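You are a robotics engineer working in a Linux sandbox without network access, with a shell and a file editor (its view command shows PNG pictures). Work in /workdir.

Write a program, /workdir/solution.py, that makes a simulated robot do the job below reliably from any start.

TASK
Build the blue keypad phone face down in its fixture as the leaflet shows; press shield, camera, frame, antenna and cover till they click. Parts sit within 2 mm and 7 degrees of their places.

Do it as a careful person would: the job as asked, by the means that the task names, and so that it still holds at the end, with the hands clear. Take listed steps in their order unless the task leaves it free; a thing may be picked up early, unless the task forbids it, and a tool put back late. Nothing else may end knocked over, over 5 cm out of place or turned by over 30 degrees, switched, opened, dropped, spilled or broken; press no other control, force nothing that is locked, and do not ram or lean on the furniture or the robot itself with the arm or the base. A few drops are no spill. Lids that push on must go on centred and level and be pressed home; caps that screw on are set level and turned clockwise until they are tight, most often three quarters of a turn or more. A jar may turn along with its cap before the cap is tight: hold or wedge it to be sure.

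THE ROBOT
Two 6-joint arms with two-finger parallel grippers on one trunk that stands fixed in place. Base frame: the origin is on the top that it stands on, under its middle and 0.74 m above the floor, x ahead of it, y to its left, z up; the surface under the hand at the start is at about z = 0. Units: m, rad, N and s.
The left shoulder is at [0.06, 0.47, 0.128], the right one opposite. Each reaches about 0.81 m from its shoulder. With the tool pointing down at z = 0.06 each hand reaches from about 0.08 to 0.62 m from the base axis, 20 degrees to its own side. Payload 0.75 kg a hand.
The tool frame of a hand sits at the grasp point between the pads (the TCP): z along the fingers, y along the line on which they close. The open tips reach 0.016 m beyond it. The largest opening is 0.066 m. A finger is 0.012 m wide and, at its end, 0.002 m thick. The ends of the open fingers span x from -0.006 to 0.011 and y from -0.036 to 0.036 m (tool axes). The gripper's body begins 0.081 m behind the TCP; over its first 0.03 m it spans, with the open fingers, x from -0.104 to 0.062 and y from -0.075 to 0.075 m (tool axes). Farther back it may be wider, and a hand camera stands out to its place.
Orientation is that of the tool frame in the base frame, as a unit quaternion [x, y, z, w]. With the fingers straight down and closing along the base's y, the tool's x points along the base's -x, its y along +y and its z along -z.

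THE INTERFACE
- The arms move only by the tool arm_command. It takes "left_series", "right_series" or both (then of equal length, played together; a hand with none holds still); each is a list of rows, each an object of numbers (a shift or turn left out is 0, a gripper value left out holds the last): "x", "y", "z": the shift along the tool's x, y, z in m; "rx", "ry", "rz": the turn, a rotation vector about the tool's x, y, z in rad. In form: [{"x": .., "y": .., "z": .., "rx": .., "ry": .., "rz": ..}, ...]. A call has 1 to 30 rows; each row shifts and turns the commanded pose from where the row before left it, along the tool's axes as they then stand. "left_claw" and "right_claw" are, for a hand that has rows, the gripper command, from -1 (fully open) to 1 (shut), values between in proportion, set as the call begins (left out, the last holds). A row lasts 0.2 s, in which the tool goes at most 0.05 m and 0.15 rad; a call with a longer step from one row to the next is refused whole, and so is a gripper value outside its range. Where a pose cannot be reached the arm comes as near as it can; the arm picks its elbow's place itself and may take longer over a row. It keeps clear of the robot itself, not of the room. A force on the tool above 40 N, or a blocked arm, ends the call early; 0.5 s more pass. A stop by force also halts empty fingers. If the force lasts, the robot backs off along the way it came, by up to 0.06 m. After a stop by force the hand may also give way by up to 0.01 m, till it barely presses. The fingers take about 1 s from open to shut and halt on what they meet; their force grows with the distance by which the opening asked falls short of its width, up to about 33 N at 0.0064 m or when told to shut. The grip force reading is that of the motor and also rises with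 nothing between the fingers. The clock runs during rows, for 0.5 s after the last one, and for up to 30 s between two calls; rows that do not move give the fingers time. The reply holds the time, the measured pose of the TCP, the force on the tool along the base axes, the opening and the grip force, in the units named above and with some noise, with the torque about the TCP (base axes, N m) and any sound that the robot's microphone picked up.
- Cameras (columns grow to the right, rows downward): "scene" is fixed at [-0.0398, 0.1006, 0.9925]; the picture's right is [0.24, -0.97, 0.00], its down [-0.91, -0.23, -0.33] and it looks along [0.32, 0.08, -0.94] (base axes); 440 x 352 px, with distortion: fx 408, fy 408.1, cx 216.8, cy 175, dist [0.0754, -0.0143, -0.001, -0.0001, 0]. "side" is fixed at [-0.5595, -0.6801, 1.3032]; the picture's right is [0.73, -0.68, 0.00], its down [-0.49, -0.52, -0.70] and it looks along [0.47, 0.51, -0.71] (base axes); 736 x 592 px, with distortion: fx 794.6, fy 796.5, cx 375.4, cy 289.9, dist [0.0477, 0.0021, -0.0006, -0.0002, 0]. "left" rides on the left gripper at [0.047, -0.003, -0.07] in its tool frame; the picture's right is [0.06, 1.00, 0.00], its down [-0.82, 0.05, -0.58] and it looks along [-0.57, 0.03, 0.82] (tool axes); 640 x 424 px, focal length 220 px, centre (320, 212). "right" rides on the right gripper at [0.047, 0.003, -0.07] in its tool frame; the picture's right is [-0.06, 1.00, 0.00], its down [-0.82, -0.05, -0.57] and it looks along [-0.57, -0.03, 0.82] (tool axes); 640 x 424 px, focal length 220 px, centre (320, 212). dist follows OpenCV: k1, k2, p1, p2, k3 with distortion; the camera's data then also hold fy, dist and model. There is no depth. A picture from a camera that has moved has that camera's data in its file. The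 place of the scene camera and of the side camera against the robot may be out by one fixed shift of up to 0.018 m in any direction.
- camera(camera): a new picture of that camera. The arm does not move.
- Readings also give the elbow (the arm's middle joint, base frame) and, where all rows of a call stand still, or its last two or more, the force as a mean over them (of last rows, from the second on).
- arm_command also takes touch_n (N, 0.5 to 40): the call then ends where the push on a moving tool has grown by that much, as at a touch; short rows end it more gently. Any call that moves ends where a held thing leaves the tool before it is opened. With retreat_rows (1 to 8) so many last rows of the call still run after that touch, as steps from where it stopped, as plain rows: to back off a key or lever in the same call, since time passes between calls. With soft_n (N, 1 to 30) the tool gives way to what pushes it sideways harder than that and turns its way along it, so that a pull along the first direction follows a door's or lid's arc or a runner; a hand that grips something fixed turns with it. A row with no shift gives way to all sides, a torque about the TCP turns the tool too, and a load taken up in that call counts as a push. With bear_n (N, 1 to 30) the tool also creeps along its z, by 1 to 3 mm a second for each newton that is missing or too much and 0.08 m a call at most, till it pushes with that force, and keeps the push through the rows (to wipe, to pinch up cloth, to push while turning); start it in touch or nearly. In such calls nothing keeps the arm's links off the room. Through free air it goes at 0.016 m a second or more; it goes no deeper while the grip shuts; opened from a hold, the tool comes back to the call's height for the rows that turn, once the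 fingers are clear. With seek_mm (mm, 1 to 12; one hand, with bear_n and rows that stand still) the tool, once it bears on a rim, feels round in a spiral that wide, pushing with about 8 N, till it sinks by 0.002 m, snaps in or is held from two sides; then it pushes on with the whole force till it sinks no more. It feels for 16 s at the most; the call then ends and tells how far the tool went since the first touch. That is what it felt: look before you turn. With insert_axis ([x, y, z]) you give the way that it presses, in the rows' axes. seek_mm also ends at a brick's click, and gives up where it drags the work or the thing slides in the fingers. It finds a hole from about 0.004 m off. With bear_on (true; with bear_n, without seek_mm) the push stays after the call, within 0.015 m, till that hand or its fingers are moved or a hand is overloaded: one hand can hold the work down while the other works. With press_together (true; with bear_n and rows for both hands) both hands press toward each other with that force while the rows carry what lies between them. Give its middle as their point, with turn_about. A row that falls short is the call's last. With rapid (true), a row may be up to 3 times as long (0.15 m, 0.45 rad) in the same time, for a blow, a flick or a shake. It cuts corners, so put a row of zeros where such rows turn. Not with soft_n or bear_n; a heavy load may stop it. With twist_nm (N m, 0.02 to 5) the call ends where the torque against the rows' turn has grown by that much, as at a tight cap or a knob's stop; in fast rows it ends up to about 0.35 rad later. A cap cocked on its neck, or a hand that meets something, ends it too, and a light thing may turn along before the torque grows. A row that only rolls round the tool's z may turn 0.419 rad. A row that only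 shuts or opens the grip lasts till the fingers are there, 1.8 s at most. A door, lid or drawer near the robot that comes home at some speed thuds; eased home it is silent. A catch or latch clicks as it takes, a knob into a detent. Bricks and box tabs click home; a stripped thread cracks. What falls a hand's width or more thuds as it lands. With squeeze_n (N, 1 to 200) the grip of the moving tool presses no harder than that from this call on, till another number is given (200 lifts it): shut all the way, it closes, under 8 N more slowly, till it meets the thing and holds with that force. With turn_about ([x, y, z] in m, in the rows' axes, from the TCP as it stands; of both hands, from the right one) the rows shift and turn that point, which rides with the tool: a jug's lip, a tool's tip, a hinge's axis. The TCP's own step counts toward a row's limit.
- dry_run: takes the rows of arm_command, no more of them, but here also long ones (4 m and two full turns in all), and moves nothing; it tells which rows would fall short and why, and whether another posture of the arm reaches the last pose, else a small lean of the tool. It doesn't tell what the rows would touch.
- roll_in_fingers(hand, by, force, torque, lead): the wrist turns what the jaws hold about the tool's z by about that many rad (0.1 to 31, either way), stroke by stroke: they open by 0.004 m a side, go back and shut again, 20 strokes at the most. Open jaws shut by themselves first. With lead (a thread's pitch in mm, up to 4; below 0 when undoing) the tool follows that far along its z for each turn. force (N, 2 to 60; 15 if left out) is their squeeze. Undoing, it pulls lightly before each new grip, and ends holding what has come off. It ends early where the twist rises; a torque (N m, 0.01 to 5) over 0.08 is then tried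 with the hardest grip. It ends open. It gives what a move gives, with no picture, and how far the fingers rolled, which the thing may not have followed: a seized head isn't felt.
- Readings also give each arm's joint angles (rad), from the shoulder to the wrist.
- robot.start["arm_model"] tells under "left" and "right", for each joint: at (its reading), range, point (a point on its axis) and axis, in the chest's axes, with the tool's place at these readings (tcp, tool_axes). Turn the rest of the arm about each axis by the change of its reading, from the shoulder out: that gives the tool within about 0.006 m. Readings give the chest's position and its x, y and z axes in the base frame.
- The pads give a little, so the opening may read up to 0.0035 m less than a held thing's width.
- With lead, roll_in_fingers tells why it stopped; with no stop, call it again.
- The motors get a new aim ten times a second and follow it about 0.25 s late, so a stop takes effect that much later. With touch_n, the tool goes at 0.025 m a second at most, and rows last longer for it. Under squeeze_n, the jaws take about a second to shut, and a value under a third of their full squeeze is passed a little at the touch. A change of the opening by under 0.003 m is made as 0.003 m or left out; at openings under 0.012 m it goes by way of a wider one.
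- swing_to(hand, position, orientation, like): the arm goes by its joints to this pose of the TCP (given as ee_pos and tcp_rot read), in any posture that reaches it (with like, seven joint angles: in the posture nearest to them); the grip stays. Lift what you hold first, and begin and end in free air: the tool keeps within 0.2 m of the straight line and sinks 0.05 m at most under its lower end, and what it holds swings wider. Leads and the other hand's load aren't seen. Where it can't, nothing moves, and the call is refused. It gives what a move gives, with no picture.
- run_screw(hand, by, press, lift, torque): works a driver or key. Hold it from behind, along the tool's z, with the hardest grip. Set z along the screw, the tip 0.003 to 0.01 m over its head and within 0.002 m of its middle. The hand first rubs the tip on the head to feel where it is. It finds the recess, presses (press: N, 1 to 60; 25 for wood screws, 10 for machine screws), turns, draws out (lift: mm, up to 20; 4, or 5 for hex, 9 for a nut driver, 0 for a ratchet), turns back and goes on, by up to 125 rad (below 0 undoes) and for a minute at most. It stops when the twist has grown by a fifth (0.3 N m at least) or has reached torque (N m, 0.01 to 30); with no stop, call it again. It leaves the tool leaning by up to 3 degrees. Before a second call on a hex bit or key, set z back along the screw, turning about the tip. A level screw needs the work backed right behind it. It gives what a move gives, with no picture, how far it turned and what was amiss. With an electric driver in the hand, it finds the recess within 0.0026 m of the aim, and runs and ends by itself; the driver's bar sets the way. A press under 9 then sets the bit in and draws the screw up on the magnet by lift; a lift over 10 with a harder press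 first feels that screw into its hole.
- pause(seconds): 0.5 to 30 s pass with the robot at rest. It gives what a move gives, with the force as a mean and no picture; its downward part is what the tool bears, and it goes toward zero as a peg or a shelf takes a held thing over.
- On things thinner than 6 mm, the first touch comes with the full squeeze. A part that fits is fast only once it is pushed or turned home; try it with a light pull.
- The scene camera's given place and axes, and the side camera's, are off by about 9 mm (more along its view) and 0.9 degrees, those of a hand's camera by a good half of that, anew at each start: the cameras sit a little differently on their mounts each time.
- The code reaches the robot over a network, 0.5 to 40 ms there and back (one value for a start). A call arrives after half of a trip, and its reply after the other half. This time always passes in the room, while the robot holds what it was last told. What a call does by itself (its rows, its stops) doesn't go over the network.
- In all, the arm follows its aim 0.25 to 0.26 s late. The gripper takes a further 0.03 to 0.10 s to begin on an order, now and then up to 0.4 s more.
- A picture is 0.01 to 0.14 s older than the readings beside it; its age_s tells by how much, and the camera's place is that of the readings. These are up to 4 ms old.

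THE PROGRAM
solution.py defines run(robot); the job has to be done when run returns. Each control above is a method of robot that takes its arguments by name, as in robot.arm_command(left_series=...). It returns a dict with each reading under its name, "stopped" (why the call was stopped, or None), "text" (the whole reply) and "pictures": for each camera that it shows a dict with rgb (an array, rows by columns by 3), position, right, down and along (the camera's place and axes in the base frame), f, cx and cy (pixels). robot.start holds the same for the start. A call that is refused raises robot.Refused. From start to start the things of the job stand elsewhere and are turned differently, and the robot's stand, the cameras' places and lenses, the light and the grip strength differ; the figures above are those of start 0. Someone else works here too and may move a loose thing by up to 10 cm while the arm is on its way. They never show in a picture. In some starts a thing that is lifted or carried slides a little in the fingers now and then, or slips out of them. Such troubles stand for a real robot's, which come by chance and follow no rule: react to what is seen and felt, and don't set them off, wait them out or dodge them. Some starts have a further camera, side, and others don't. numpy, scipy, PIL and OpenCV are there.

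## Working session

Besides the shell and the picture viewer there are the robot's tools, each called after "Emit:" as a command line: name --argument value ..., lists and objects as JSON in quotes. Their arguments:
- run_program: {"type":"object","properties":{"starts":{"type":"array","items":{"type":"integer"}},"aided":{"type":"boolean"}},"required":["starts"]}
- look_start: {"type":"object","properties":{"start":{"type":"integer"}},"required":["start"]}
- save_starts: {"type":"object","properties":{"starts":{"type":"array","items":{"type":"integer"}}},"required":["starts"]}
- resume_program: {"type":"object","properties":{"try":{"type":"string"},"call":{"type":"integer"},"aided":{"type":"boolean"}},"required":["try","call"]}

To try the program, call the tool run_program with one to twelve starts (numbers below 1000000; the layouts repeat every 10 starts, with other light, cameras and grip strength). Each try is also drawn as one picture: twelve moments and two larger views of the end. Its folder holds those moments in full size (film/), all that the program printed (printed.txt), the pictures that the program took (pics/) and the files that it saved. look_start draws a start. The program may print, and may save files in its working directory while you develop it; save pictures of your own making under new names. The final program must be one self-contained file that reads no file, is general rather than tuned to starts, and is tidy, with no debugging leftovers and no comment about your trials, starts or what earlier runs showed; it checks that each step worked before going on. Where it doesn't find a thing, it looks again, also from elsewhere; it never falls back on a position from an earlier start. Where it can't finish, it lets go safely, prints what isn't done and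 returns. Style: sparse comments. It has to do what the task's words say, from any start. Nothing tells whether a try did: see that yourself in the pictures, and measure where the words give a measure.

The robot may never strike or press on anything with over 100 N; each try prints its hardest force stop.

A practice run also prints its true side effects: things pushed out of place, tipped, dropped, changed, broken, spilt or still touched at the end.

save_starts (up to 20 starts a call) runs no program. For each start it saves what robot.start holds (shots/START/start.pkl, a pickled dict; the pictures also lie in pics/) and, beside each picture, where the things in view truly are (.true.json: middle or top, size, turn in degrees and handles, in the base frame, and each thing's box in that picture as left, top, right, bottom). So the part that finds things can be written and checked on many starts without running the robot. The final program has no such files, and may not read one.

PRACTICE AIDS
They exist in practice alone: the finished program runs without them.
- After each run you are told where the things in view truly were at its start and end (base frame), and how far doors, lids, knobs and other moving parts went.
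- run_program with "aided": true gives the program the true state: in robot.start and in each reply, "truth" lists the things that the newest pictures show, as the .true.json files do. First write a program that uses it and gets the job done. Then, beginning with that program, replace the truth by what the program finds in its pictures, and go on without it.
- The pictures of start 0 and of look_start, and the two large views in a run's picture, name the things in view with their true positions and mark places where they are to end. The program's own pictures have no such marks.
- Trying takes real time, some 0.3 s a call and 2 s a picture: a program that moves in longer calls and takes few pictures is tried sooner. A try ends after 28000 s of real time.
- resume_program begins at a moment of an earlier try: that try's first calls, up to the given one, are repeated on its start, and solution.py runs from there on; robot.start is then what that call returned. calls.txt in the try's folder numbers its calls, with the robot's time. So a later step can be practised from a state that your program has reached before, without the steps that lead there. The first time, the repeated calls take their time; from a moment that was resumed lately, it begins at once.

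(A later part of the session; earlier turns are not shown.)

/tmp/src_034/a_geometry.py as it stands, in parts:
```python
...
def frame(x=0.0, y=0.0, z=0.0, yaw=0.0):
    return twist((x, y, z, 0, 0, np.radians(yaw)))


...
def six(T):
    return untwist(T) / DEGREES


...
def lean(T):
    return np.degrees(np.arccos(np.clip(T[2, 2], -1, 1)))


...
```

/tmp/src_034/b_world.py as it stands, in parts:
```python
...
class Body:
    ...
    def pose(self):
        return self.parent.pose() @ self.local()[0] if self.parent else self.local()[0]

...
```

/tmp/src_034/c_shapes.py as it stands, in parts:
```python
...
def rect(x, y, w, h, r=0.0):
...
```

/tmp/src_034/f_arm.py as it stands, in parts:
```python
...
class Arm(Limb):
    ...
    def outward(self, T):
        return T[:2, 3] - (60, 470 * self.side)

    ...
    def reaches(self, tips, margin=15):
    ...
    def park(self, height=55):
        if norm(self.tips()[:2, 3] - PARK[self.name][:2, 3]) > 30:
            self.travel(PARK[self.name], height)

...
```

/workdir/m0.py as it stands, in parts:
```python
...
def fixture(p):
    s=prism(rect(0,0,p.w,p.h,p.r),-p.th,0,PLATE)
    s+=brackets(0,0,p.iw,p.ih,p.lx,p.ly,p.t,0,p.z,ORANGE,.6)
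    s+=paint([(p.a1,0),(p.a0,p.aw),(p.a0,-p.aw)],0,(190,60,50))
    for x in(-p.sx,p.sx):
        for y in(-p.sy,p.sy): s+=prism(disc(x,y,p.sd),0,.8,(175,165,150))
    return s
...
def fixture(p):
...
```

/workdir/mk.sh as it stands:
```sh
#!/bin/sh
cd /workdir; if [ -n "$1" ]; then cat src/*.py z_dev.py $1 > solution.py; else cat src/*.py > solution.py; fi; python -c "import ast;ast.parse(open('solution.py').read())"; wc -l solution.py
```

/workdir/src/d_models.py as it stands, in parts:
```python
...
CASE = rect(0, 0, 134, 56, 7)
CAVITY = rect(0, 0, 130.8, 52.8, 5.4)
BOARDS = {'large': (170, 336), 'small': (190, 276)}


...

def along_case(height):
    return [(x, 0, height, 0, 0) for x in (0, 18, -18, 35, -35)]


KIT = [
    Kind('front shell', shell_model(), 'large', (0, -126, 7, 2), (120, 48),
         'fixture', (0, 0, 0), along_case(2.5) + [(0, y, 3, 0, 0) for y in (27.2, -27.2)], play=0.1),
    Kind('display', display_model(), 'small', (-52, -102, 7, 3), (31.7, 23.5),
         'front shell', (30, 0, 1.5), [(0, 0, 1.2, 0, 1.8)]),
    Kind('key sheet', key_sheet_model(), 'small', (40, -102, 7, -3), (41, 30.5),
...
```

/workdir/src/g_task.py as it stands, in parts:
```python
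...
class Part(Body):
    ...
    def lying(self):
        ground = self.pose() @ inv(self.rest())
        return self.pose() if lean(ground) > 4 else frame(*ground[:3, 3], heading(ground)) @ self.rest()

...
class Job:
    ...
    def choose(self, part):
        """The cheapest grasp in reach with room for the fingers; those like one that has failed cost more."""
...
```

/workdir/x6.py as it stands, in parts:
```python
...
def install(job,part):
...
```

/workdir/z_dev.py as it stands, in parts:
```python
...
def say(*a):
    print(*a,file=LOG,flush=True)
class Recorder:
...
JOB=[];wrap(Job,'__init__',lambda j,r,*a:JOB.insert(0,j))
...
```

Emit:
run_program --starts '[7,2,3,1]' --aided true

```text
start 7: the program ran to its end; ended at 103 s after 66 calls; force stops 0; side effects: none; picture: runs/036_start7/film.png
truly, at the start (base frame, m): front shell middle [0.22, 0.421, 0.018], turned -89.0 degrees; green main board middle [0.304, 0.42, 0.015], turned -93.0 degrees; display module middle [0.179, -0.046, 0.015], turned -90.0 degrees; key sheet middle [0.174, -0.138, 0.016], turned -96.0 degrees; earpiece middle [0.248, -0.036, 0.015], turned -93.0 degrees; microphone middle [0.245, -0.08, 0.015], turned -93.0 degrees; ringer speaker middle [0.307, -0.043, 0.016], turned -93.0 degrees; vibration motor middle [0.304, -0.099, 0.016], turned -93.0 degrees; torch lamp middle [0.302, -0.149, 0.016], turned -93.0 degrees; white battery middle [0.373, -0.135, 0.016], turned -90.0 degrees; shield can middle [0.243, -0.13, 0.015], turned -89.0 degrees; camera module middle [0.24, -0.178, 0.018], turned -93.0 degrees; inner frame middle [0.388, 0.419, 0.011], turned -90.0 degrees; antenna block middle [0.377, -0.047, 0.016], turned -96.0 degrees;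 back cover middle [0.472, 0.418, 0.011], turned -92.0 degrees; parts board middle [0.278, -0.104, 0.007], turned -93.0 degrees
truly, at the end (base frame, m): front shell middle [0.31, 0.17, 0.013], turned -90.0 degrees; green main board middle [0.304, 0.42, 0.015], turned -93.0 degrees; display module middle [0.179, -0.046, 0.015], turned -90.0 degrees; key sheet middle [0.174, -0.138, 0.016], turned -96.0 degrees; earpiece middle [0.248, -0.036, 0.015], turned -93.0 degrees; microphone middle [0.245, -0.08, 0.015], turned -93.0 degrees; ringer speaker middle [0.307, -0.043, 0.016], turned -93.0 degrees; vibration motor middle [0.304, -0.099, 0.016], turned -93.0 degrees; torch lamp middle [0.302, -0.149, 0.016], turned -93.0 degrees; white battery middle [0.373, -0.135, 0.016], turned -90.0 degrees; shield can middle [0.243, -0.13, 0.015], turned -89.0 degrees; camera module middle [0.24, -0.178, 0.018], turned -93.0 degrees; inner frame middle [0.388, 0.419, 0.011], turned -90.0 degrees; antenna block middle [0.377, -0.047, 0.016], turned -96.0 degrees; back cover middle [0.472, 0.418, 0.011], turned -92.0 degrees; brown mailer left wall top middle [0.308, -0.387, 0.002], turned to 0.0 degrees (shut 90.0, open 0.0)
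truly, parts that move: brown mailer left wall top turns from 90 (shut) to 0 (open) degrees: 0 at the start, 0 to 0 on the way, 0 at the end; brown mailer left inner wall turns from 90 (shut) to 0 (open) degrees: 0 at the start, 0 to 0 on the way, 0 at the end
Not fitted: display, key sheet, microphone, earpiece, main board, shield, camera, inner frame, torch, motor, ringer, battery, antenna, back cover.

start 2: the program ran to its end; ended at 107 s after 69 calls; force stops 0; side effects: none; picture: runs/036_start2/film.png
truly, at the start (base frame, m): front shell middle [0.231, 0.444, 0.018], turned -89.0 degrees; green main board middle [0.315, 0.442, 0.015], turned -93.0 degrees; display module middle [0.159, -0.067, 0.015], turned -74.0 degrees; key sheet middle [0.18, -0.156, 0.016], turned -80.0 degrees; earpiece middle [0.222, -0.038, 0.015], turned -77.0 degrees; microphone middle [0.232, -0.081, 0.015], turned -77.0 degrees; ringer speaker middle [0.281, -0.028, 0.016], turned -77.0 degrees; vibration motor middle [0.294, -0.083, 0.016], turned -77.0 degrees; torch lamp middle [0.305, -0.131, 0.016], turned -77.0 degrees; white battery middle [0.369, -0.098, 0.016], turned -74.0 degrees; shield can middle [0.243, -0.129, 0.015], turned -73.0 degrees; camera module middle [0.254, -0.176, 0.018], turned -77.0 degrees; inner frame middle [0.399, 0.441, 0.011], turned -90.0 degrees; antenna block middle [0.349, -0.012, 0.016], turned -80.0 degrees; back cover middle [0.483, 0.439, 0.011], turned -92.0 degrees; parts board middle [0.27, -0.094, 0.007], turned -77.0 degrees
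truly, at the end (base frame, m): front shell middle [0.31, 0.17, 0.013], turned -90.0 degrees; green main board middle [0.315, 0.442, 0.015], turned -93.0 degrees; display module middle [0.159, -0.067, 0.015], turned -74.0 degrees; key sheet middle [0.18, -0.156, 0.016], turned -80.0 degrees; earpiece middle [0.222, -0.038, 0.015], turned -77.0 degrees; microphone middle [0.232, -0.081, 0.015], turned -77.0 degrees; ringer speaker middle [0.281, -0.028, 0.016], turned -77.0 degrees; vibration motor middle [0.294, -0.083, 0.016], turned -77.0 degrees; torch lamp middle [0.305, -0.131, 0.016], turned -77.0 degrees; white battery middle [0.369, -0.098, 0.016], turned -74.0 degrees; shield can middle [0.243, -0.129, 0.015], turned -73.0 degrees; camera module middle [0.254, -0.176, 0.018], turned -77.0 degrees; inner frame middle [0.399, 0.441, 0.011], turned -90.0 degrees; antenna block middle [0.349, -0.012, 0.016], turned -80.0 degrees; back cover middle [0.483, 0.439, 0.011], turned -92.0 degrees; brown mailer left wall top middle [0.308, -0.387, 0.002], turned to 0.0 degrees (shut 90.0, open 0.0)
truly, parts that move: brown mailer left wall top turns from 90 (shut) to 0 (open) degrees: 0 at the start, 0 to 0 on the way, 0 at the end
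Not fitted: display, key sheet, microphone, earpiece, main board, shield, camera, inner frame, torch, motor, ringer, battery, antenna, back cover.

start 3: the program ran to its end; ended at 101 s after 63 calls; force stops 0; side effects: none; picture: runs/036_start3/film.png
truly, at the start (base frame, m): front shell middle [0.22, 0.403, 0.018], turned -103.0 degrees; green main board middle [0.301, 0.381, 0.015], turned -107.0 degrees; display module middle [0.231, 0.047, 0.015], turned -113.0 degrees; key sheet middle [0.19, -0.036, 0.016], turned -119.0 degrees; earpiece middle [0.298, 0.03, 0.015], turned -116.0 degrees; microphone middle [0.279, -0.01, 0.015], turned -116.0 degrees; ringer speaker middle [0.35, 0.0, 0.016], turned -116.0 degrees; vibration motor middle [0.326, -0.051, 0.016], turned -116.0 degrees; torch lamp middle [0.304, -0.096, 0.016], turned -116.0 degrees; white battery middle [0.375, -0.11, 0.016], turned -113.0 degrees; shield can middle [0.257, -0.055, 0.015], turned -112.0 degrees; camera module middle [0.236, -0.098, 0.018], turned -116.0 degrees; inner frame middle [0.382, 0.359, 0.011], turned -104.0 degrees; antenna block middle [0.413, -0.031, 0.016], turned -119.0 degrees; back cover middle [0.463, 0.338, 0.011], turned -106.0 degrees; parts board middle [0.3, -0.045, 0.007], turned -116.0 degrees
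truly, at the end (base frame, m): front shell middle [0.31, 0.17, 0.013], turned -90.0 degrees; green main board middle [0.301, 0.381, 0.015], turned -107.0 degrees; display module middle [0.231, 0.047, 0.015], turned -113.0 degrees; key sheet middle [0.19, -0.036, 0.016], turned -119.0 degrees; earpiece middle [0.298, 0.03, 0.015], turned -116.0 degrees; microphone middle [0.279, -0.01, 0.015], turned -116.0 degrees; ringer speaker middle [0.35, 0.0, 0.016], turned -116.0 degrees; vibration motor middle [0.326, -0.051, 0.016], turned -116.0 degrees; torch lamp middle [0.304, -0.096, 0.016], turned -116.0 degrees; white battery middle [0.375, -0.11, 0.016], turned -113.0 degrees; shield can middle [0.257, -0.055, 0.015], turned -112.0 degrees; camera module middle [0.236, -0.098, 0.018], turned -116.0 degrees; inner frame middle [0.382, 0.359, 0.011], turned -104.0 degrees; antenna block middle [0.413, -0.031, 0.016], turned -119.0 degrees; back cover middle [0.463, 0.338, 0.011], turned -106.0 degrees; brown mailer left wall top middle [0.308, -0.387, 0.002], turned to 0.0 degrees (shut 90.0, open 0.0)
truly, parts that move: brown mailer left wall top turns from 90 (shut) to 0 (open) degrees: 0 at the start, 0 to 0 on the way, 0 at the end
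Not fitted: display, key sheet, microphone, earpiece, main board, shield, camera, inner frame, torch, motor, ringer, battery, antenna, back cover.

start 1: the program ran to its end; ended at 103 s after 66 calls; force stops 0; side effects: none; picture: runs/036_start1/film.png
truly, at the start (base frame, m): front shell middle [0.211, 0.334, 0.018], turned -67.0 degrees; green main board middle [0.289, 0.365, 0.015], turned -71.0 degrees; display module middle [0.226, -0.075, 0.015], turned -57.0 degrees; key sheet middle [0.272, -0.154, 0.016], turned -63.0 degrees; earpiece middle [0.278, -0.029, 0.015], turned -60.0 degrees; microphone middle [0.3, -0.067, 0.015], turned -60.0 degrees; ringer speaker middle [0.332, -0.002, 0.016], turned -60.0 degrees; vibration motor middle [0.36, -0.051, 0.016], turned -60.0 degrees; torch lamp middle [0.385, -0.094, 0.016], turned -60.0 degrees; white battery middle [0.437, -0.043, 0.016], turned -57.0 degrees; shield can middle [0.325, -0.11, 0.015], turned -56.0 degrees; camera module middle [0.349, -0.152, 0.018], turned -60.0 degrees; inner frame middle [0.367, 0.395, 0.011], turned -68.0 degrees; antenna block middle [0.393, 0.033, 0.016], turned -63.0 degrees; back cover middle [0.446, 0.425, 0.011], turned -70.0 degrees; parts board middle [0.34, -0.069, 0.007], turned -60.0 degrees
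truly, at the end (base frame, m): front shell middle [0.31, 0.17, 0.013], turned -90.0 degrees; green main board middle [0.289, 0.365, 0.015], turned -71.0 degrees; display module middle [0.226, -0.075, 0.015], turned -57.0 degrees; key sheet middle [0.272, -0.154, 0.016], turned -63.0 degrees; earpiece middle [0.278, -0.029, 0.015], turned -60.0 degrees; microphone middle [0.3, -0.067, 0.015], turned -60.0 degrees; ringer speaker middle [0.332, -0.002, 0.016], turned -60.0 degrees; vibration motor middle [0.36, -0.051, 0.016], turned -60.0 degrees; torch lamp middle [0.385, -0.094, 0.016], turned -60.0 degrees; white battery middle [0.437, -0.043, 0.016], turned -57.0 degrees; shield can middle [0.325, -0.11, 0.015], turned -56.0 degrees; camera module middle [0.349, -0.152, 0.018], turned -60.0 degrees; inner frame middle [0.367, 0.395, 0.011], turned -68.0 degrees; antenna block middle [0.393, 0.033, 0.016], turned -63.0 degrees; back cover middle [0.446, 0.425, 0.011], turned -70.0 degrees; brown mailer left front ear middle [0.222, -0.43, 0.002], turned to -0.0 degrees (shut 90.0, open 0.0)
truly, parts that move: brown mailer left wall top turns from 90 (shut) to 0 (open) degrees: 0 at the start, 0 to 0 on the way, 0 at the end; brown mailer left front ear turns from 90 (shut) to 0 (open) degrees: -0 at the start, -0 to -0 on the way, -0 at the end
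Not fitted: display, key sheet, microphone, earpiece, main board, shield, camera, inner frame, torch, motor, ringer, battery, antenna, back cover.
```

```bash
cd /workdir && for s in 7 2 3 1; do echo == $s; sed -n '/^INSTALL/,$p' runs/036_start$s/dev.txt | grep -E "choose|grip|release|settle|tips->part|^#|PLACE|SEATED|NUDGE|!" | cut -c1-210 | head -24; done
```

```text
== 7
  ! 40 None ['every row is in reach']
  choose left [ 0.  27.2  3.   0.   0.   0. ] 1.5 11.5 0.0
  grip 41 11.5 ->11.2 0.1
      tips->part [ -1.31 -25.83 -33.21  -0.28  -0.43   0.11] seat->part [-251.21  -88.7     3.61   -0.01   -0.37    1.3 ] open 11.2 F [0.8 0.7 1.1] true [9.33 3.88 0.84] -89.0 0
      tips->part [  0.3  -26.86 -15.97   2.06  -2.86   0.11] seat->part [-251.18  -89.02    3.76   -0.03   -0.31    1.28] open 11.2 F [ 1.  -1.3  1.8] true [9.31 3.77 0.85] -89.0 0
  settle 47 True 1 [ 1.05 -0.03 -0.71 -0.16 -0.04 -0.18] F [ 1.5 -2.1  0.3] sag [ 4.94 14.59 -0.56 -7.88 -3.9   9.85]
  grip 48 0 ->0.5 33.1
      tips->part [ -0.14 -27.24  -2.29   0.3    0.21   0.19] seat->part [-251.12  -89.25    3.77    0.14   -0.12    1.36] open 0.5 F [ 2.58 -1.38  0.03] true [9.54 3.81 0.88] -89.0 0
PLACE 50 t=82 ['left', 'front shell']
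      tips->part [ -0.06 -27.23  -2.12   0.57   0.16   0.21] seat->part [-4.14 -3.   11.94 -0.52  1.29  0.33] open 0.4 F [-0.9  1.9  1.6] true [11.38  4.29 -1.69] -90.0 2
      tips->part [ -0.11 -27.25  -2.17   0.31   0.1    0.24] seat->part [-0.36  0.01  4.51 -0.7   1.7  -0.17] open 0.4 F [ 3.7 -4.8 -2. ] true [11.34  4.08 -2.25] -90.0 2
  settle 56 True 1 [-0.31 -0.61 -0.22 -0.05 -0.14  0.06] F [ 4.  -5.3 -2.2] sag [-2.36 -5.58 -0.33  5.35 -4.39 -2.81]
  release [-0.28 -0.62 -0.19 -0.05 -0.14  0.06] F [ 4.  -5.3 -2.2]
  grip 57 3.8 ->2.9 0.0
SEATED 58 t=93 ['front shell']
  grip 60 66 ->65.7 0.0
      tips->part [ -6.68  -3.17 -81.86 -18.25  -3.27 -20.1 ] seat->part [-0.42 -0.34  0.32 -0.18  0.05 -0.  ] open 65.7 F [ 2.3 -3.8 -0.6] true [11.73  3.91 -0.06] -90.0 0
      tips->part [ -6.62  -3.25 -82.02 -18.13  -3.28 -20.07] seat->part [-0.34 -0.32  0.12 -0.06  0.04  0.  ] open 65.7 F [ 2.3 -3.8 -0.6] true [11.73  3.98  0.13] -90.0 0
  grip 65 66 ->65.7 0.1
  grip 66 66 ->65.4 0.1
== 2
  ! 40 None ['every row is in reach']
  choose left [ 0.  27.2  3.   0.   0.   0. ] 1.5 11.5 0.0
  grip 41 11.5 ->11.3 0.1
      tips->part [ -0.76 -26.7  -32.3   -0.27  -0.13  -0.29] seat->part [-272.98  -80.19    3.52   -0.     -0.23    1.02] open 11.3 F [ 0.5 -2.1  2.1] true [11.03 -2.96  0.56] -89.0 0
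      tips->part [  0.2  -28.37 -16.69   1.92  -2.52  -0.15] seat->part [-272.86  -79.85    3.6     0.     -0.22    1.03] open 11.3 F [ 1.2 -1.8  1.8] true [10.95 -2.78  0.54] -89.0 0
      tips->part [  0.04 -27.02 -15.03   2.48  -2.71  -0.24] seat->part [-272.83  -79.73    3.73    0.01   -0.2     1.04] open 11.3 F [ 3.1 -2.2 -0.5] true [10.9  -2.7   0.49] -89.0 0
  settle 50 True 2 [ 0.05  0.12 -0.7   0.15 -0.19 -0.06] F [ 1.6 -0.5 -1.2] sag [-5.14  7.88 -3.32 -0.84  2.29 -5.67]
  grip 51 0 ->0.4 33.3
      tips->part [  0.23 -27.24  -2.32  -0.27   0.29   0.11] seat->part [-272.84  -80.06    3.81   -0.11    0.15    1.09] open 0.4 F [ 2.67 -0.72 -0.5 ] true [11.14 -2.59  0.46] -89.0 0
PLACE 53 t=86 ['left', 'front shell']
      tips->part [  0.32 -27.26  -2.22   0.27   0.24   0.03] seat->part [-7.56 -0.32 11.34 -0.42  1.37 -0.03] open 0.4 F [-1.   2.9  0.3] true [ 4.68 -4.85 -1.71] -90.0 1
      tips->part [  0.24 -27.26  -2.32   0.04   0.18   0.03] seat->part [-0.88  0.41  4.54 -0.48  1.66 -0.03] open 0.4 F [ 3.  -4.9 -1.3] true [ 4.74 -5.06 -1.91] -90.0 2
  settle 59 True 1 [ 0.37 -0.05  0.12 -0.03 -0.09 -0.  ] F [ 2.3 -3.6 -2.5] sag [-3.03 -6.44 -3.97 11.24 -1.08 -6.28]
  release [ 0.37 -0.05  0.13 -0.03 -0.09 -0.  ] F [ 2.3 -3.6 -2.5]
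  grip 60 3.7 ->2.7 0.0
SEATED 61 t=97 ['front shell']
  grip 63 66 ->65.9 0.0
      tips->part [ -9.96  -1.03 -80.88 -18.18  -3.19 -18.63] seat->part [-0.   -0.14  0.39 -0.04  0.11  0.12] open 65.9 F [ 2.1 -3.9 -0.4] true [ 4.59 -5.31 -0.76] -90.0 0
      tips->part [ -9.98  -1.06 -81.06 -18.12  -3.27 -18.68] seat->part [ 0.   -0.11  0.15  0.04  0.05  0.08] open 65.9 F [ 2.1 -3.9 -0.4] true [ 4.48 -5.25 -0.51] -90.0 0
  grip 68 66 ->65.9 0.0
  grip 69 66 ->65.9 0.1
== 3
  ! 37 None ['every row is in reach']
  choose left [ 0.  27.2  3.   0.   0.   0. ] 1.5 11.5 0.0
  grip 38 11.5 ->11.2 0.0
      tips->part [ -0.37 -27.59 -32.02  -0.15  -0.    -0.32] seat->part [-233.85  -86.11    4.61    0.04   -0.08  -12.97] open 11.2 F [1.6 0.4 2.4] true [ 0.51 -0.27  0.35] -103.0 0
      tips->part [  0.58 -27.5  -16.21   2.39  -2.56  -0.02] seat->part [-233.87  -86.17    4.53    0.04   -0.07  -12.98] open 11.2 F [ 1.6 -2.4  0.1] true [ 0.57 -0.37  0.46] -103.0 0
  settle 44 True 1 [ 0.13 -0.17 -0.64  0.2  -0.13  0.13] F [ 2.7 -2.6  0.1] sag [0.52 5.6  2.9  0.87 0.64 1.94]
  grip 45 0 ->0.7 13.2
      tips->part [ -0.02 -27.23  -2.07  -0.17   0.31   0.25] seat->part [-233.91  -86.85    4.5     0.06    0.01  -12.8 ] open 0.7 F [ 1.84 -1.7  -0.16] true [ 0.28 -0.38  0.5 ] -103.0 0
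PLACE 47 t=80 ['left', 'front shell']
      tips->part [ -0.01 -27.24  -2.12   0.28   0.22   0.22] seat->part [-6.32 -3.28 12.49 -0.49  1.34  0.  ] open 0.7 F [-1.5  2.5  1.2] true [ 2.04 -0.5  -1.37] -90.0 1
      tips->part [ -0.04 -27.26  -2.19   0.23   0.17   0.22] seat->part [-0.34  0.69  5.65 -0.36  1.73 -0.18] open 0.7 F [ 3.5 -4.7 -2.1] true [ 2.03 -0.57 -1.52] -90.0 2
  settle 53 True 1 [ 0.23  0.14 -0.11  0.1  -0.06  0.08] F [ 3.7 -5.1 -0.1] sag [ -0.   -10.26   4.62   6.68  -4.48  -1.65]
  release [ 0.26  0.14 -0.16  0.1  -0.06  0.08] F [ 3.7 -5.1 -0.1]
  grip 54 4.0 ->3.6 0.1
SEATED 55 t=90 ['front shell']
  grip 57 66 ->66.0 0.1
      tips->part [ -9.37  -2.06 -82.02 -17.86  -3.33 -19.34] seat->part [-0.16  0.13  0.45  0.25  0.02 -0.04] open 66.0 F [ 1.8 -4.7 -0.3] true [ 1.54 -0.85 -0.36] -90.0 0
      tips->part [ -9.42  -2.15 -82.29 -18.02  -3.29 -19.36] seat->part [-0.16  0.14  0.17  0.07  0.   -0.03] open 66.0 F [ 1.8 -4.7 -0.3] true [ 1.51 -0.71 -0.12] -90.0 0
  grip 62 66 ->66.0 0.1
  grip 63 66 ->66.0 0.0
== 1
  ! 37 None ['every row is in reach']
  choose left [ 0.  27.2  3.   0.   0.   0. ] 1.5 11.5 0.0
  grip 38 11.5 ->11.4 0.1
      tips->part [ -0.87 -26.09 -31.51  -0.17   0.19  -0.27] seat->part [-163.72  -98.99    4.2    -0.09   -0.13   23.13] open 11.4 F [ 1.2 -0.7  1.7] true [ 1.17 -2.93 -0.03] -67.0 0
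      tips->part [ -0.76 -27.32 -15.61  -0.6   -2.95   0.01] seat->part [-163.63  -98.97    4.23   -0.09   -0.06   23.15] open 11.4 F [ 0.9 -1.8  0.4] true [ 1.2  -2.86  0.03] -67.0 0
      tips->part [  0.91 -26.78 -14.2   -0.86  -3.79   0.28] seat->part [-163.6   -98.91    4.25   -0.08   -0.02   23.16] open 11.4 F [ 2.  -2.9 -0.6] true [ 1.18 -2.81  0.04] -67.0 0
  settle 47 True 2 [-1.07  0.22 -0.73 -0.15 -0.01  0.15] F [ 1.6 -1.2 -0.2] sag [-4.89  3.44  2.16  5.44 -0.27 -5.49]
  grip 48 0 ->0.5 31.1
      tips->part [  1.23 -27.26  -2.48  -0.2    0.55   0.06] seat->part [-163.74  -99.14    4.21   -0.32    0.07   23.26] open 0.5 F [ 1.66 -2.34 -0.32] true [ 0.39 -3.    0.1 ] -67.0 0
PLACE 50 t=83 ['left', 'front shell']
      tips->part [  1.23 -27.27  -2.36   0.15   0.34   0.06] seat->part [-6.1  -2.54 14.33 -1.15  0.94  0.16] open 0.5 F [-2.2  1.9  0.4] true [-0.61 -4.55 -1.6 ] -90.0 1
      tips->part [  1.14 -27.28  -2.52  -0.     0.39   0.13] seat->part [-0.38 -0.51  4.64 -0.5   1.78  0.05] open 0.5 F [ 3.1 -3.7 -1. ] true [-0.75 -4.83 -1.89] -90.0 2
  settle 56 True 1 [ 0.36  0.07 -0.16  0.02 -0.05  0.09] F [ 2.6 -4.  -1.2] sag [-1.52 -6.91 -0.28  4.41 -3.14 -2.81]
  release [ 0.41  0.08 -0.17  0.02 -0.05  0.09] F [ 2.6 -4.  -1.2]
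  grip 57 3.8 ->2.9 0.1
SEATED 58 t=93 ['front shell']
  grip 60 66 ->66.0 0.1
      tips->part [ -9.86  -3.18 -83.09 -18.25  -2.97 -18.71] seat->part [ 0.29  0.26  0.2  -0.13 -0.01  0.06] open 66.0 F [ 2.2 -3.5 -1.5] true [-1.37 -4.35 -0.48] -90.0 0
      tips->part [ -9.94  -3.21 -83.18 -18.22  -3.   -18.75] seat->part [ 0.24  0.23  0.1  -0.13 -0.04  0.03] open 66.0 F [ 2.2 -3.5 -1.5] true [-1.44 -4.35 -0.35] -90.0 0
  grip 65 66 ->66.0 0.1
  grip 66 66 ->66.0 0.1
```

```bash
cd /workdir && cat > x7.py <<'E'
def run(robot):
    job=Job(robot);job.left.park();job.right.park()
    job.fixture.state=frame(310,170,7.5,-90)
    L,S=job.boards['large'],job.boards['small']
    def probe(names):
        out=[]
        for n in names:
            p=job.parts[n]
            try:
                g=job.choose(p);v=six(g.pose);T=p.lying()@g.pose
                s='%s%.0f,%.0f/%.0f'%(g.arm.name[0],v[0],v[1],lean(g.pose))+('' if g.arm.reaches(T) else '?')
                if not g.arm.reaches(g.holder.pose()@g.seat@g.pose,6): s+='END!'
            except Trouble: s='NONE!'
            out.append(s)
        return ' '.join(out)
    S.state=frame(300,-80,6,-90)
    for x,y,yaw in list(product((325,340),(380,420,450),(-72,-90,-108)))+[(346,420,-91),(357,441,-91)]:
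        L.state=frame(x,y,6,yaw);P=job.parts['front shell'].pose()
        print('L',x,y,yaw,'r%.0f'%norm(job.left.outward(P)),probe([k.name for k in KIT if k.board=='large']))
E
./mk.sh x7.py
```

```text
1667 solution.py
```

Emit:
run_program --starts '[7]' --aided true

```text
start 7: the program crashed; ended at 2 s after 1 calls; force stops 0; side effects: none; picture: runs/037_start7/film.png
truly, at the start (base frame, m): front shell middle [0.22, 0.421, 0.018], turned -89.0 degrees; green main board middle [0.304, 0.42, 0.015], turned -93.0 degrees; display module middle [0.179, -0.046, 0.015], turned -90.0 degrees; key sheet middle [0.174, -0.138, 0.016], turned -96.0 degrees; earpiece middle [0.248, -0.036, 0.015], turned -93.0 degrees; microphone middle [0.245, -0.08, 0.015], turned -93.0 degrees; ringer speaker middle [0.307, -0.043, 0.016], turned -93.0 degrees; vibration motor middle [0.304, -0.099, 0.016], turned -93.0 degrees; torch lamp middle [0.302, -0.149, 0.016], turned -93.0 degrees; white battery middle [0.373, -0.135, 0.016], turned -90.0 degrees; shield can middle [0.243, -0.13, 0.015], turned -89.0 degrees; camera module middle [0.24, -0.178, 0.018], turned -93.0 degrees; inner frame middle [0.388, 0.419, 0.011], turned -90.0 degrees; antenna block middle [0.377, -0.047, 0.016], turned -96.0 degrees; back cover middle [0.472, 0.418, 0.011], turned -92.0 degrees; parts board middle [0.278, -0.104, 0.007], turned -93.0 degrees
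truly, at the end (base frame, m): front shell middle [0.22, 0.421, 0.018], turned -89.0 degrees; green main board middle [0.304, 0.42, 0.015], turned -93.0 degrees; display module middle [0.179, -0.046, 0.015], turned -90.0 degrees; key sheet middle [0.174, -0.138, 0.016], turned -96.0 degrees; earpiece middle [0.248, -0.036, 0.015], turned -93.0 degrees; microphone middle [0.245, -0.08, 0.015], turned -93.0 degrees; ringer speaker middle [0.307, -0.043, 0.016], turned -93.0 degrees; vibration motor middle [0.304, -0.099, 0.016], turned -93.0 degrees; torch lamp middle [0.302, -0.149, 0.016], turned -93.0 degrees; white battery middle [0.373, -0.135, 0.016], turned -90.0 degrees; shield can middle [0.243, -0.13, 0.015], turned -89.0 degrees; camera module middle [0.24, -0.178, 0.018], turned -93.0 degrees; inner frame middle [0.388, 0.419, 0.011], turned -90.0 degrees; antenna block middle [0.377, -0.047, 0.016], turned -96.0 degrees; back cover middle [0.472, 0.418, 0.011], turned -92.0 degrees; parts board middle [0.346, 0.42, 0.007], turned -91.0 degrees
Traceback (most recent call last):
  File "solution.py", line 1650, in run
    job=Job(robot);job.left.park();job.right.park()
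                   ~~~~~~~~~~~~~^^
  File "solution.py", line 937, in park
    self.travel(PARK[self.name], height)
    ~~~~~~~~~~~^^^^^^^^^^^^^^^^^^^^^^^^^
  File "solution.py", line 931, in travel
    if self.go(*(raised(T, level - T[2, 3]) for T in (here, goal) if T[2, 3] < level - 1), goal):
       ~~~~~~~^^^^^^^^^^^^^^^^^^^^^^^^^^^^^^^^^^^^^^^^^^^^^^^^^^^^^^^^^^^^^^^^^^^^^^^^^^^^^^^^^^
  File "solution.py", line 1590, in new
    if after: after(self,r,*a,**k)
              ~~~~~^^^^^^^^^^^^^^^
  File "solution.py", line 1630, in after_go
    def after_go(arm,r,*goals,**k): say('  go',arm.robot.n,'t=%.0f'%arm.robot.t,r,goals[-1][:3,3],six(inv(goals[-1])@arm.tips()))
                                                           ~~~~~~~~^~~~~~~~~~~~
TypeError: must be real number, not function
```

```bash
cd /workdir && sed -i 's/job=Job(robot);/job=Job(Recorder(robot));/' x7.py && ./mk.sh x7.py
```

```text
1667 solution.py
```

Emit:
run_program --starts '[7]' --aided true

```text
start 7: the program ran to its end; ended at 51 s after 889 calls; force stops 0; side effects: none; picture: runs/038_start7/film.png
truly, at the start (base frame, m): front shell middle [0.22, 0.421, 0.018], turned -89.0 degrees; green main board middle [0.304, 0.42, 0.015], turned -93.0 degrees; display module middle [0.179, -0.046, 0.015], turned -90.0 degrees; key sheet middle [0.174, -0.138, 0.016], turned -96.0 degrees; earpiece middle [0.248, -0.036, 0.015], turned -93.0 degrees; microphone middle [0.245, -0.08, 0.015], turned -93.0 degrees; ringer speaker middle [0.307, -0.043, 0.016], turned -93.0 degrees; vibration motor middle [0.304, -0.099, 0.016], turned -93.0 degrees; torch lamp middle [0.302, -0.149, 0.016], turned -93.0 degrees; white battery middle [0.373, -0.135, 0.016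], turned -90.0 degrees; shield can middle [0.243, -0.13, 0.015], turned -89.0 degrees; camera module middle [0.24, -0.178, 0.018], turned -93.0 degrees; inner frame middle [0.388, 0.419, 0.011], turned -90.0 degrees; antenna block middle [0.377, -0.047, 0.016], turned -96.0 degrees; back cover middle [0.472, 0.418, 0.011], turned -92.0 degrees; parts board middle [0.278, -0.104, 0.007], turned -93.0 degrees
truly, at the end (base frame, m): front shell middle [0.22, 0.421, 0.018], turned -89.0 degrees; green main board middle [0.304, 0.42, 0.015], turned -93.0 degrees; display module middle [0.179, -0.046, 0.015], turned -90.0 degrees; key sheet middle [0.174, -0.138, 0.016], turned -96.0 degrees; earpiece middle [0.248, -0.036, 0.015], turned -93.0 degrees; microphone middle [0.245, -0.08, 0.015], turned -93.0 degrees; ringer speaker middle [0.307, -0.043, 0.016], turned -93.0 degrees; vibration motor middle [0.304, -0.099, 0.016], turned -93.0 degrees; torch lamp middle [0.302, -0.149, 0.016], turned -93.0 degrees; white battery middle [0.373, -0.135, 0.016], turned -90.0 degrees; shield can middle [0.243, -0.13, 0.015], turned -89.0 degrees; camera module middle [0.24, -0.178, 0.018], turned -93.0 degrees; inner frame middle [0.388, 0.419, 0.011], turned -90.0 degrees; antenna block middle [0.377, -0.047, 0.016], turned -96.0 degrees; back cover middle [0.472, 0.418, 0.011], turned -92.0 degrees; brown mailer left wall top middle [0.308, -0.387, 0.002], turned to 0.0 degrees (shut 90.0, open 0.0)
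truly, parts that move: brown mailer left wall top turns from 90 (shut) to 0 (open) degrees: 0 at the start, 0 to 0 on the way, 0 at the end
L 325 380 -72 r194 l0,0/0 l8,0/0 l0,0/0 l0,0/0
L 325 380 -90 r166 l35,0/0 l8,0/0END! l0,0/0END! l0,0/0
L 325 380 -108 r154 l0,27/0? l8,0/0END! l0,0/0END! l0,0/0
L 325 420 -72 r170 l18,0/0 l8,0/0 l0,0/0END! l0,0/0
L 325 420 -90 r148 l35,0/24? l8,0/0END! l0,0/0END! l0,0/0
L 325 420 -108 r146 NONE! l8,0/0END! l0,0/0END! l0,0/0
L 325 450 -72 r157 l35,0/0 l8,0/0END! l0,0/0END! l18,0/0
L 325 450 -90 r140 NONE! l8,0/0END! l0,0/0END! l0,0/0
L 325 450 -108 r146 NONE! l8,0/0END! l0,0/0END! l0,0/0
L 340 380 -72 r206 l0,0/0 l8,0/0 l0,0/0 l0,0/0
L 340 380 -90 r178 l18,0/0 l8,0/0 l0,0/0 l0,0/0
L 340 380 -108 r168 l0,27/0 l8,0/0END! l0,0/0END! l0,0/0
L 340 420 -72 r183 l0,0/0 l8,0/0 l0,0/0 l0,0/0
L 340 420 -90 r162 l35,0/24 l8,0/0END! l0,0/0END! l0,0/0
L 340 420 -108 r161 l0,27/0 l8,0/0END! l0,0/0END! l0,0/0
L 340 450 -72 r171 l35,0/0 l8,0/0 l0,0/0END! l18,0/0
L 340 450 -90 r155 l0,27/0 l8,0/0END! l0,0/0END! l0,0/0
L 340 450 -108 r161 l0,27/12? l8,0/0END! l0,0/0END! l0,0/0
L 346 420 -91 r167 l35,0/24 l8,0/0END! l0,0/0END! l0,0/0
L 357 441 -91 r173 l35,0/24 l8,0/0 l0,0/0 l0,0/0
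```

```bash
cd /workdir && python - <<'E'
p='src/d_models.py';s=open(p).read()
for old,new in [("def along_case(height):\n    return [(x, 0, height, 0, 0) for","def along_case(height, y=0):\n    return [(x, y, height, 0, 0) for"),
 ("along_case(2.5) + [(0, y, 3, 0, 0) for y in (27.2, -27.2)], play=0.1","along_case(2.5) + along_case(3, WALL) + along_case(3, -WALL), play=0.1"),
 ("CAVITY = rect(0, 0, 130.8, 52.8, 5.4)\n","CAVITY = rect(0, 0, 130.8, 52.8, 5.4)\nWALL = 27.2                                             # y of the middle of the case's side walls\n")]:
    assert s.count(old)==1,old
    s=s.replace(old,new)
open(p,'w').write(s)
E
cat > x7.py <<'E'
def run(robot):
    job=Job(Recorder(robot));job.left.park();job.right.park()
    job.fixture.state=frame(310,170,7.5,-90)
    L,S=job.boards['large'],job.boards['small']
    p=job.parts['front shell']
    S.state=frame(300,-80,6,-90)
    for x,y,yaw in list(product((325,335),(380,420,450),(-90,-108)))+[(346,420,-91),(357,441,-91)]:
        L.state=frame(x,y,6,yaw);t=time.process_time()
        try:
            g=job.choose(p);v=six(g.pose);T=p.lying()@g.pose
            s='%s%.0f,%.0f/%.0f'%(g.arm.name[0],v[0],v[1],lean(g.pose))+('' if g.arm.reaches(T) else '?')
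            if not g.arm.reaches(g.holder.pose()@g.seat@g.pose,6): s+='END!'
        except Trouble: s='NONE!'
        print('L',x,y,yaw,'r%.0f'%norm(job.left.outward(p.pose())),s,'cpu %.1f'%(time.process_time()-t))
E
./mk.sh x7.py
```

```text
1663 solution.py
```

Emit:
run_program --starts '[7]' --aided true

```text
start 7: the program ran to its end; ended at 43 s after 914 calls; force stops 0; side effects: none; picture: runs/039_start7/film.png
truly, at the start (base frame, m): front shell middle [0.22, 0.421, 0.018], turned -89.0 degrees; green main board middle [0.304, 0.42, 0.015], turned -93.0 degrees; display module middle [0.179, -0.046, 0.015], turned -90.0 degrees; key sheet middle [0.174, -0.138, 0.016], turned -96.0 degrees; earpiece middle [0.248, -0.036, 0.015], turned -93.0 degrees; microphone middle [0.245, -0.08, 0.015], turned -93.0 degrees; ringer speaker middle [0.307, -0.043, 0.016], turned -93.0 degrees; vibration motor middle [0.304, -0.099, 0.016], turned -93.0 degrees; torch lamp middle [0.302, -0.149, 0.016], turned -93.0 degrees; white battery middle [0.373, -0.135, 0.016], turned -90.0 degrees; shield can middle [0.243, -0.13, 0.015], turned -89.0 degrees; camera module middle [0.24, -0.178, 0.018], turned -93.0 degrees; inner frame middle [0.388, 0.419, 0.011], turned -90.0 degrees; antenna block middle [0.377, -0.047, 0.016], turned -96.0 degrees; back cover middle [0.472, 0.418, 0.011], turned -92.0 degrees; parts board middle [0.278, -0.104, 0.007], turned -93.0 degrees
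truly, at the end (base frame, m): front shell middle [0.22, 0.421, 0.018], turned -89.0 degrees; green main board middle [0.304, 0.42, 0.015], turned -93.0 degrees; display module middle [0.179, -0.046, 0.015], turned -90.0 degrees; key sheet middle [0.174, -0.138, 0.016], turned -96.0 degrees; earpiece middle [0.248, -0.036, 0.015], turned -93.0 degrees; microphone middle [0.245, -0.08, 0.015], turned -93.0 degrees; ringer speaker middle [0.307, -0.043, 0.016], turned -93.0 degrees; vibration motor middle [0.304, -0.099, 0.016], turned -93.0 degrees; torch lamp middle [0.302, -0.149, 0.016], turned -93.0 degrees; white battery middle [0.373, -0.135, 0.016], turned -90.0 degrees; shield can middle [0.243, -0.13, 0.015], turned -89.0 degrees; camera module middle [0.24, -0.178, 0.018], turned -93.0 degrees; inner frame middle [0.388, 0.419, 0.011], turned -90.0 degrees; antenna block middle [0.377, -0.047, 0.016], turned -96.0 degrees; back cover middle [0.472, 0.418, 0.011], turned -92.0 degrees; brown mailer left wall top middle [0.308, -0.387, 0.002], turned to 0.0 degrees (shut 90.0, open 0.0)
truly, parts that move: brown mailer left wall top turns from 90 (shut) to 0 (open) degrees: 0 at the start, 0 to 0 on the way, 0 at the end
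L 325 380 -90 r166 l35,0/0 cpu 0.4
L 325 380 -108 r154 l-35,27/7 cpu 0.5
L 325 420 -90 r148 l35,27/12 cpu 0.6
L 325 420 -108 r146 l-18,27/0? cpu 0.8
L 325 450 -90 r140 l35,27/12? cpu 1.1
L 325 450 -108 r146 NONE! cpu 0.8
L 335 380 -90 r174 l35,0/0 cpu 0.4
L 335 380 -108 r163 l0,27/0 cpu 0.5
L 335 420 -90 r157 l35,0/24 cpu 0.5
L 335 420 -108 r156 l-18,27/0 cpu 0.5
L 335 450 -90 r150 l35,27/12 cpu 0.6
L 335 450 -108 r156 l-18,27/12 cpu 0.5
L 346 420 -91 r167 l35,0/24 cpu 0.4
L 357 441 -91 r173 l35,0/24 cpu 0.4
```

```bash
cd /workdir && cat > x9.py <<'E'
plain_run=run
KIT[0].grips=[g for g in KIT[0].grips if g[1] and abs(g[0])==35]
_grasps=Job.grasps
Job.grasps=lambda j,p:((c,g) for c,g in _grasps(j,p) if lean(g.pose)>10)
def _build(self):
    self.install(self.parts['front shell'])
Job.build=_build
def run(robot):
    plain_run(Recorder(robot));say('END',JOB[0].left.robot.n,'cpu %.0f'%time.process_time())
E
./mk.sh x9.py
```

```text
1658 solution.py
```

Emit:
run_program --starts '[7,9,6]' --aided true

```text
start 7: the program ran to its end; ended at 101 s after 66 calls; force stops 0; side effects: none; picture: runs/040_start7/film.png
truly, at the start (base frame, m): front shell middle [0.22, 0.421, 0.018], turned -89.0 degrees; green main board middle [0.304, 0.42, 0.015], turned -93.0 degrees; display module middle [0.179, -0.046, 0.015], turned -90.0 degrees; key sheet middle [0.174, -0.138, 0.016], turned -96.0 degrees; earpiece middle [0.248, -0.036, 0.015], turned -93.0 degrees; microphone middle [0.245, -0.08, 0.015], turned -93.0 degrees; ringer speaker middle [0.307, -0.043, 0.016], turned -93.0 degrees; vibration motor middle [0.304, -0.099, 0.016], turned -93.0 degrees; torch lamp middle [0.302, -0.149, 0.016], turned -93.0 degrees; white battery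 middle [0.373, -0.135, 0.016], turned -90.0 degrees; shield can middle [0.243, -0.13, 0.015], turned -89.0 degrees; camera module middle [0.24, -0.178, 0.018], turned -93.0 degrees; inner frame middle [0.388, 0.419, 0.011], turned -90.0 degrees; antenna block middle [0.377, -0.047, 0.016], turned -96.0 degrees; back cover middle [0.472, 0.418, 0.011], turned -92.0 degrees; parts board middle [0.278, -0.104, 0.007], turned -93.0 degrees
truly, at the end (base frame, m): front shell middle [0.31, 0.17, 0.013], turned -90.0 degrees; green main board middle [0.304, 0.42, 0.015], turned -93.0 degrees; display module middle [0.179, -0.046, 0.015], turned -90.0 degrees; key sheet middle [0.174, -0.138, 0.016], turned -96.0 degrees; earpiece middle [0.248, -0.036, 0.015], turned -93.0 degrees; microphone middle [0.245, -0.08, 0.015], turned -93.0 degrees; ringer speaker middle [0.307, -0.043, 0.016], turned -93.0 degrees; vibration motor middle [0.304, -0.099, 0.016], turned -93.0 degrees; torch lamp middle [0.302, -0.149, 0.016], turned -93.0 degrees; white battery middle [0.373, -0.135, 0.016], turned -90.0 degrees; shield can middle [0.243, -0.13, 0.015], turned -89.0 degrees; camera module middle [0.24, -0.178, 0.018], turned -93.0 degrees; inner frame middle [0.388, 0.419, 0.011], turned -90.0 degrees; antenna block middle [0.377, -0.047, 0.016], turned -96.0 degrees; back cover middle [0.472, 0.418, 0.011], turned -92.0 degrees; brown mailer left wall top middle [0.308, -0.387, 0.002], turned to 0.0 degrees (shut 90.0, open 0.0)
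truly, parts that move: brown mailer left wall top turns from 90 (shut) to 0 (open) degrees: 0 at the start, 0 to 0 on the way, 0 at the end; brown mailer left inner wall turns from 90 (shut) to 0 (open) degrees: 0 at the start, 0 to 0 on the way, 0 at the end
Not fitted: display, key sheet, microphone, earpiece, main board, shield, camera, inner frame, torch, motor, ringer, battery, antenna, back cover.

start 9: the program ran to its end; ended at 95 s after 63 calls; force stops 0; side effects: none; picture: runs/040_start9/film.png
truly, at the start (base frame, m): front shell middle [0.229, 0.43, 0.018], turned -96.0 degrees; green main board middle [0.312, 0.418, 0.015], turned -100.0 degrees; display module middle [0.224, -0.045, 0.015], turned -69.0 degrees; key sheet middle [0.253, -0.132, 0.016], turned -75.0 degrees; earpiece middle [0.284, -0.01, 0.015], turned -72.0 degrees; microphone middle [0.298, -0.052, 0.015], turned -72.0 degrees; ringer speaker middle [0.343, 0.005, 0.016], turned -72.0 degrees; vibration motor middle [0.36, -0.049, 0.016], turned -72.0 degrees; torch lamp middle [0.376, -0.096, 0.016], turned -72.0 degrees; white battery middle [0.437, -0.057, 0.016], turned -69.0 degrees; shield can middle [0.314, -0.1, 0.015], turned -68.0 degrees; camera module middle [0.329, -0.145, 0.018], turned -72.0 degrees; inner frame middle [0.396, 0.405, 0.011], turned -97.0 degrees; antenna block middle [0.409, 0.026, 0.016], turned -75.0 degrees; back cover middle [0.479, 0.393, 0.011], turned -99.0 degrees; parts board middle [0.337, -0.062, 0.007], turned -72.0 degrees
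truly, at the end (base frame, m): front shell middle [0.31, 0.17, 0.013], turned -90.0 degrees; green main board middle [0.312, 0.418, 0.015], turned -100.0 degrees; display module middle [0.224, -0.045, 0.015], turned -69.0 degrees; key sheet middle [0.253, -0.132, 0.016], turned -75.0 degrees; earpiece middle [0.284, -0.01, 0.015], turned -72.0 degrees; microphone middle [0.298, -0.052, 0.015], turned -72.0 degrees; ringer speaker middle [0.343, 0.005, 0.016], turned -72.0 degrees; vibration motor middle [0.36, -0.049, 0.016], turned -72.0 degrees; torch lamp middle [0.376, -0.096, 0.016], turned -72.0 degrees; white battery middle [0.437, -0.057, 0.016], turned -69.0 degrees; shield can middle [0.314, -0.1, 0.015], turned -68.0 degrees; camera module middle [0.329, -0.145, 0.018], turned -72.0 degrees; inner frame middle [0.396, 0.405, 0.011], turned -97.0 degrees; antenna block middle [0.409, 0.026, 0.016], turned -75.0 degrees; back cover middle [0.479, 0.393, 0.011], turned -99.0 degrees; brown mailer left wall top middle [0.308, -0.387, 0.002], turned to 0.0 degrees (shut 90.0, open 0.0)
truly, parts that move: brown mailer left wall top turns from 90 (shut) to 0 (open) degrees: 0 at the start, 0 to 0 on the way, 0 at the end; brown mailer left inner wall turns from 90 (shut) to 0 (open) degrees: 0 at the start, 0 to 0 on the way, 0 at the end
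Not fitted: display, key sheet, microphone, earpiece, main board, shield, camera, inner frame, torch, motor, ringer, battery, antenna, back cover.

start 6: the program ran to its end; ended at 104 s after 71 calls; force stops 0; side effects: none; picture: runs/040_start6/film.png
truly, at the start (base frame, m): front shell middle [0.219, 0.4, 0.018], turned -98.0 degrees; green main board middle [0.302, 0.385, 0.015], turned -102.0 degrees; display module middle [0.169, 0.027, 0.015], turned -108.0 degrees; key sheet middle [0.136, -0.058, 0.016], turned -114.0 degrees; earpiece middle [0.238, 0.016, 0.015], turned -111.0 degrees; microphone middle [0.221, -0.025, 0.015], turned -111.0 degrees; ringer speaker middle [0.292, -0.01, 0.016], turned -111.0 degrees; vibration motor middle [0.271, -0.062, 0.016], turned -111.0 degrees; torch lamp middle [0.253, -0.109, 0.016], turned -111.0 degrees; white battery middle [0.325, -0.117, 0.016], turned -108.0 degrees; shield can middle [0.203, -0.072, 0.015], turned -107.0 degrees; camera module middle [0.186, -0.117, 0.018], turned -111.0 degrees; inner frame middle [0.384, 0.37, 0.011], turned -99.0 degrees; antenna block middle [0.357, -0.036, 0.016], turned -114.0 degrees; back cover middle [0.467, 0.355, 0.011], turned -101.0 degrees; parts board middle [0.245, -0.058, 0.007], turned -111.0 degrees
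truly, at the end (base frame, m): front shell middle [0.31, 0.17, 0.013], turned -90.0 degrees; green main board middle [0.302, 0.385, 0.015], turned -102.0 degrees; display module middle [0.169, 0.027, 0.015], turned -108.0 degrees; key sheet middle [0.136, -0.058, 0.016], turned -114.0 degrees; earpiece middle [0.238, 0.016, 0.015], turned -111.0 degrees; microphone middle [0.221, -0.025, 0.015], turned -111.0 degrees; ringer speaker middle [0.292, -0.01, 0.016], turned -111.0 degrees; vibration motor middle [0.271, -0.062, 0.016], turned -111.0 degrees; torch lamp middle [0.253, -0.109, 0.016], turned -111.0 degrees; white battery middle [0.325, -0.117, 0.016], turned -108.0 degrees; shield can middle [0.203, -0.072, 0.015], turned -107.0 degrees; camera module middle [0.186, -0.117, 0.018], turned -111.0 degrees; inner frame middle [0.384, 0.37, 0.011], turned -99.0 degrees; antenna block middle [0.357, -0.036, 0.016], turned -114.0 degrees; back cover middle [0.467, 0.355, 0.011], turned -101.0 degrees; brown mailer left wall top middle [0.308, -0.387, 0.002], turned to 0.0 degrees (shut 90.0, open 0.0)
truly, parts that move: brown mailer left wall top turns from 90 (shut) to 0 (open) degrees: 0 at the start, 0 to 0 on the way, 0 at the end
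Not fitted: display, key sheet, microphone, earpiece, main board, shield, camera, inner frame, torch, motor, ringer, battery, antenna, back cover.
```

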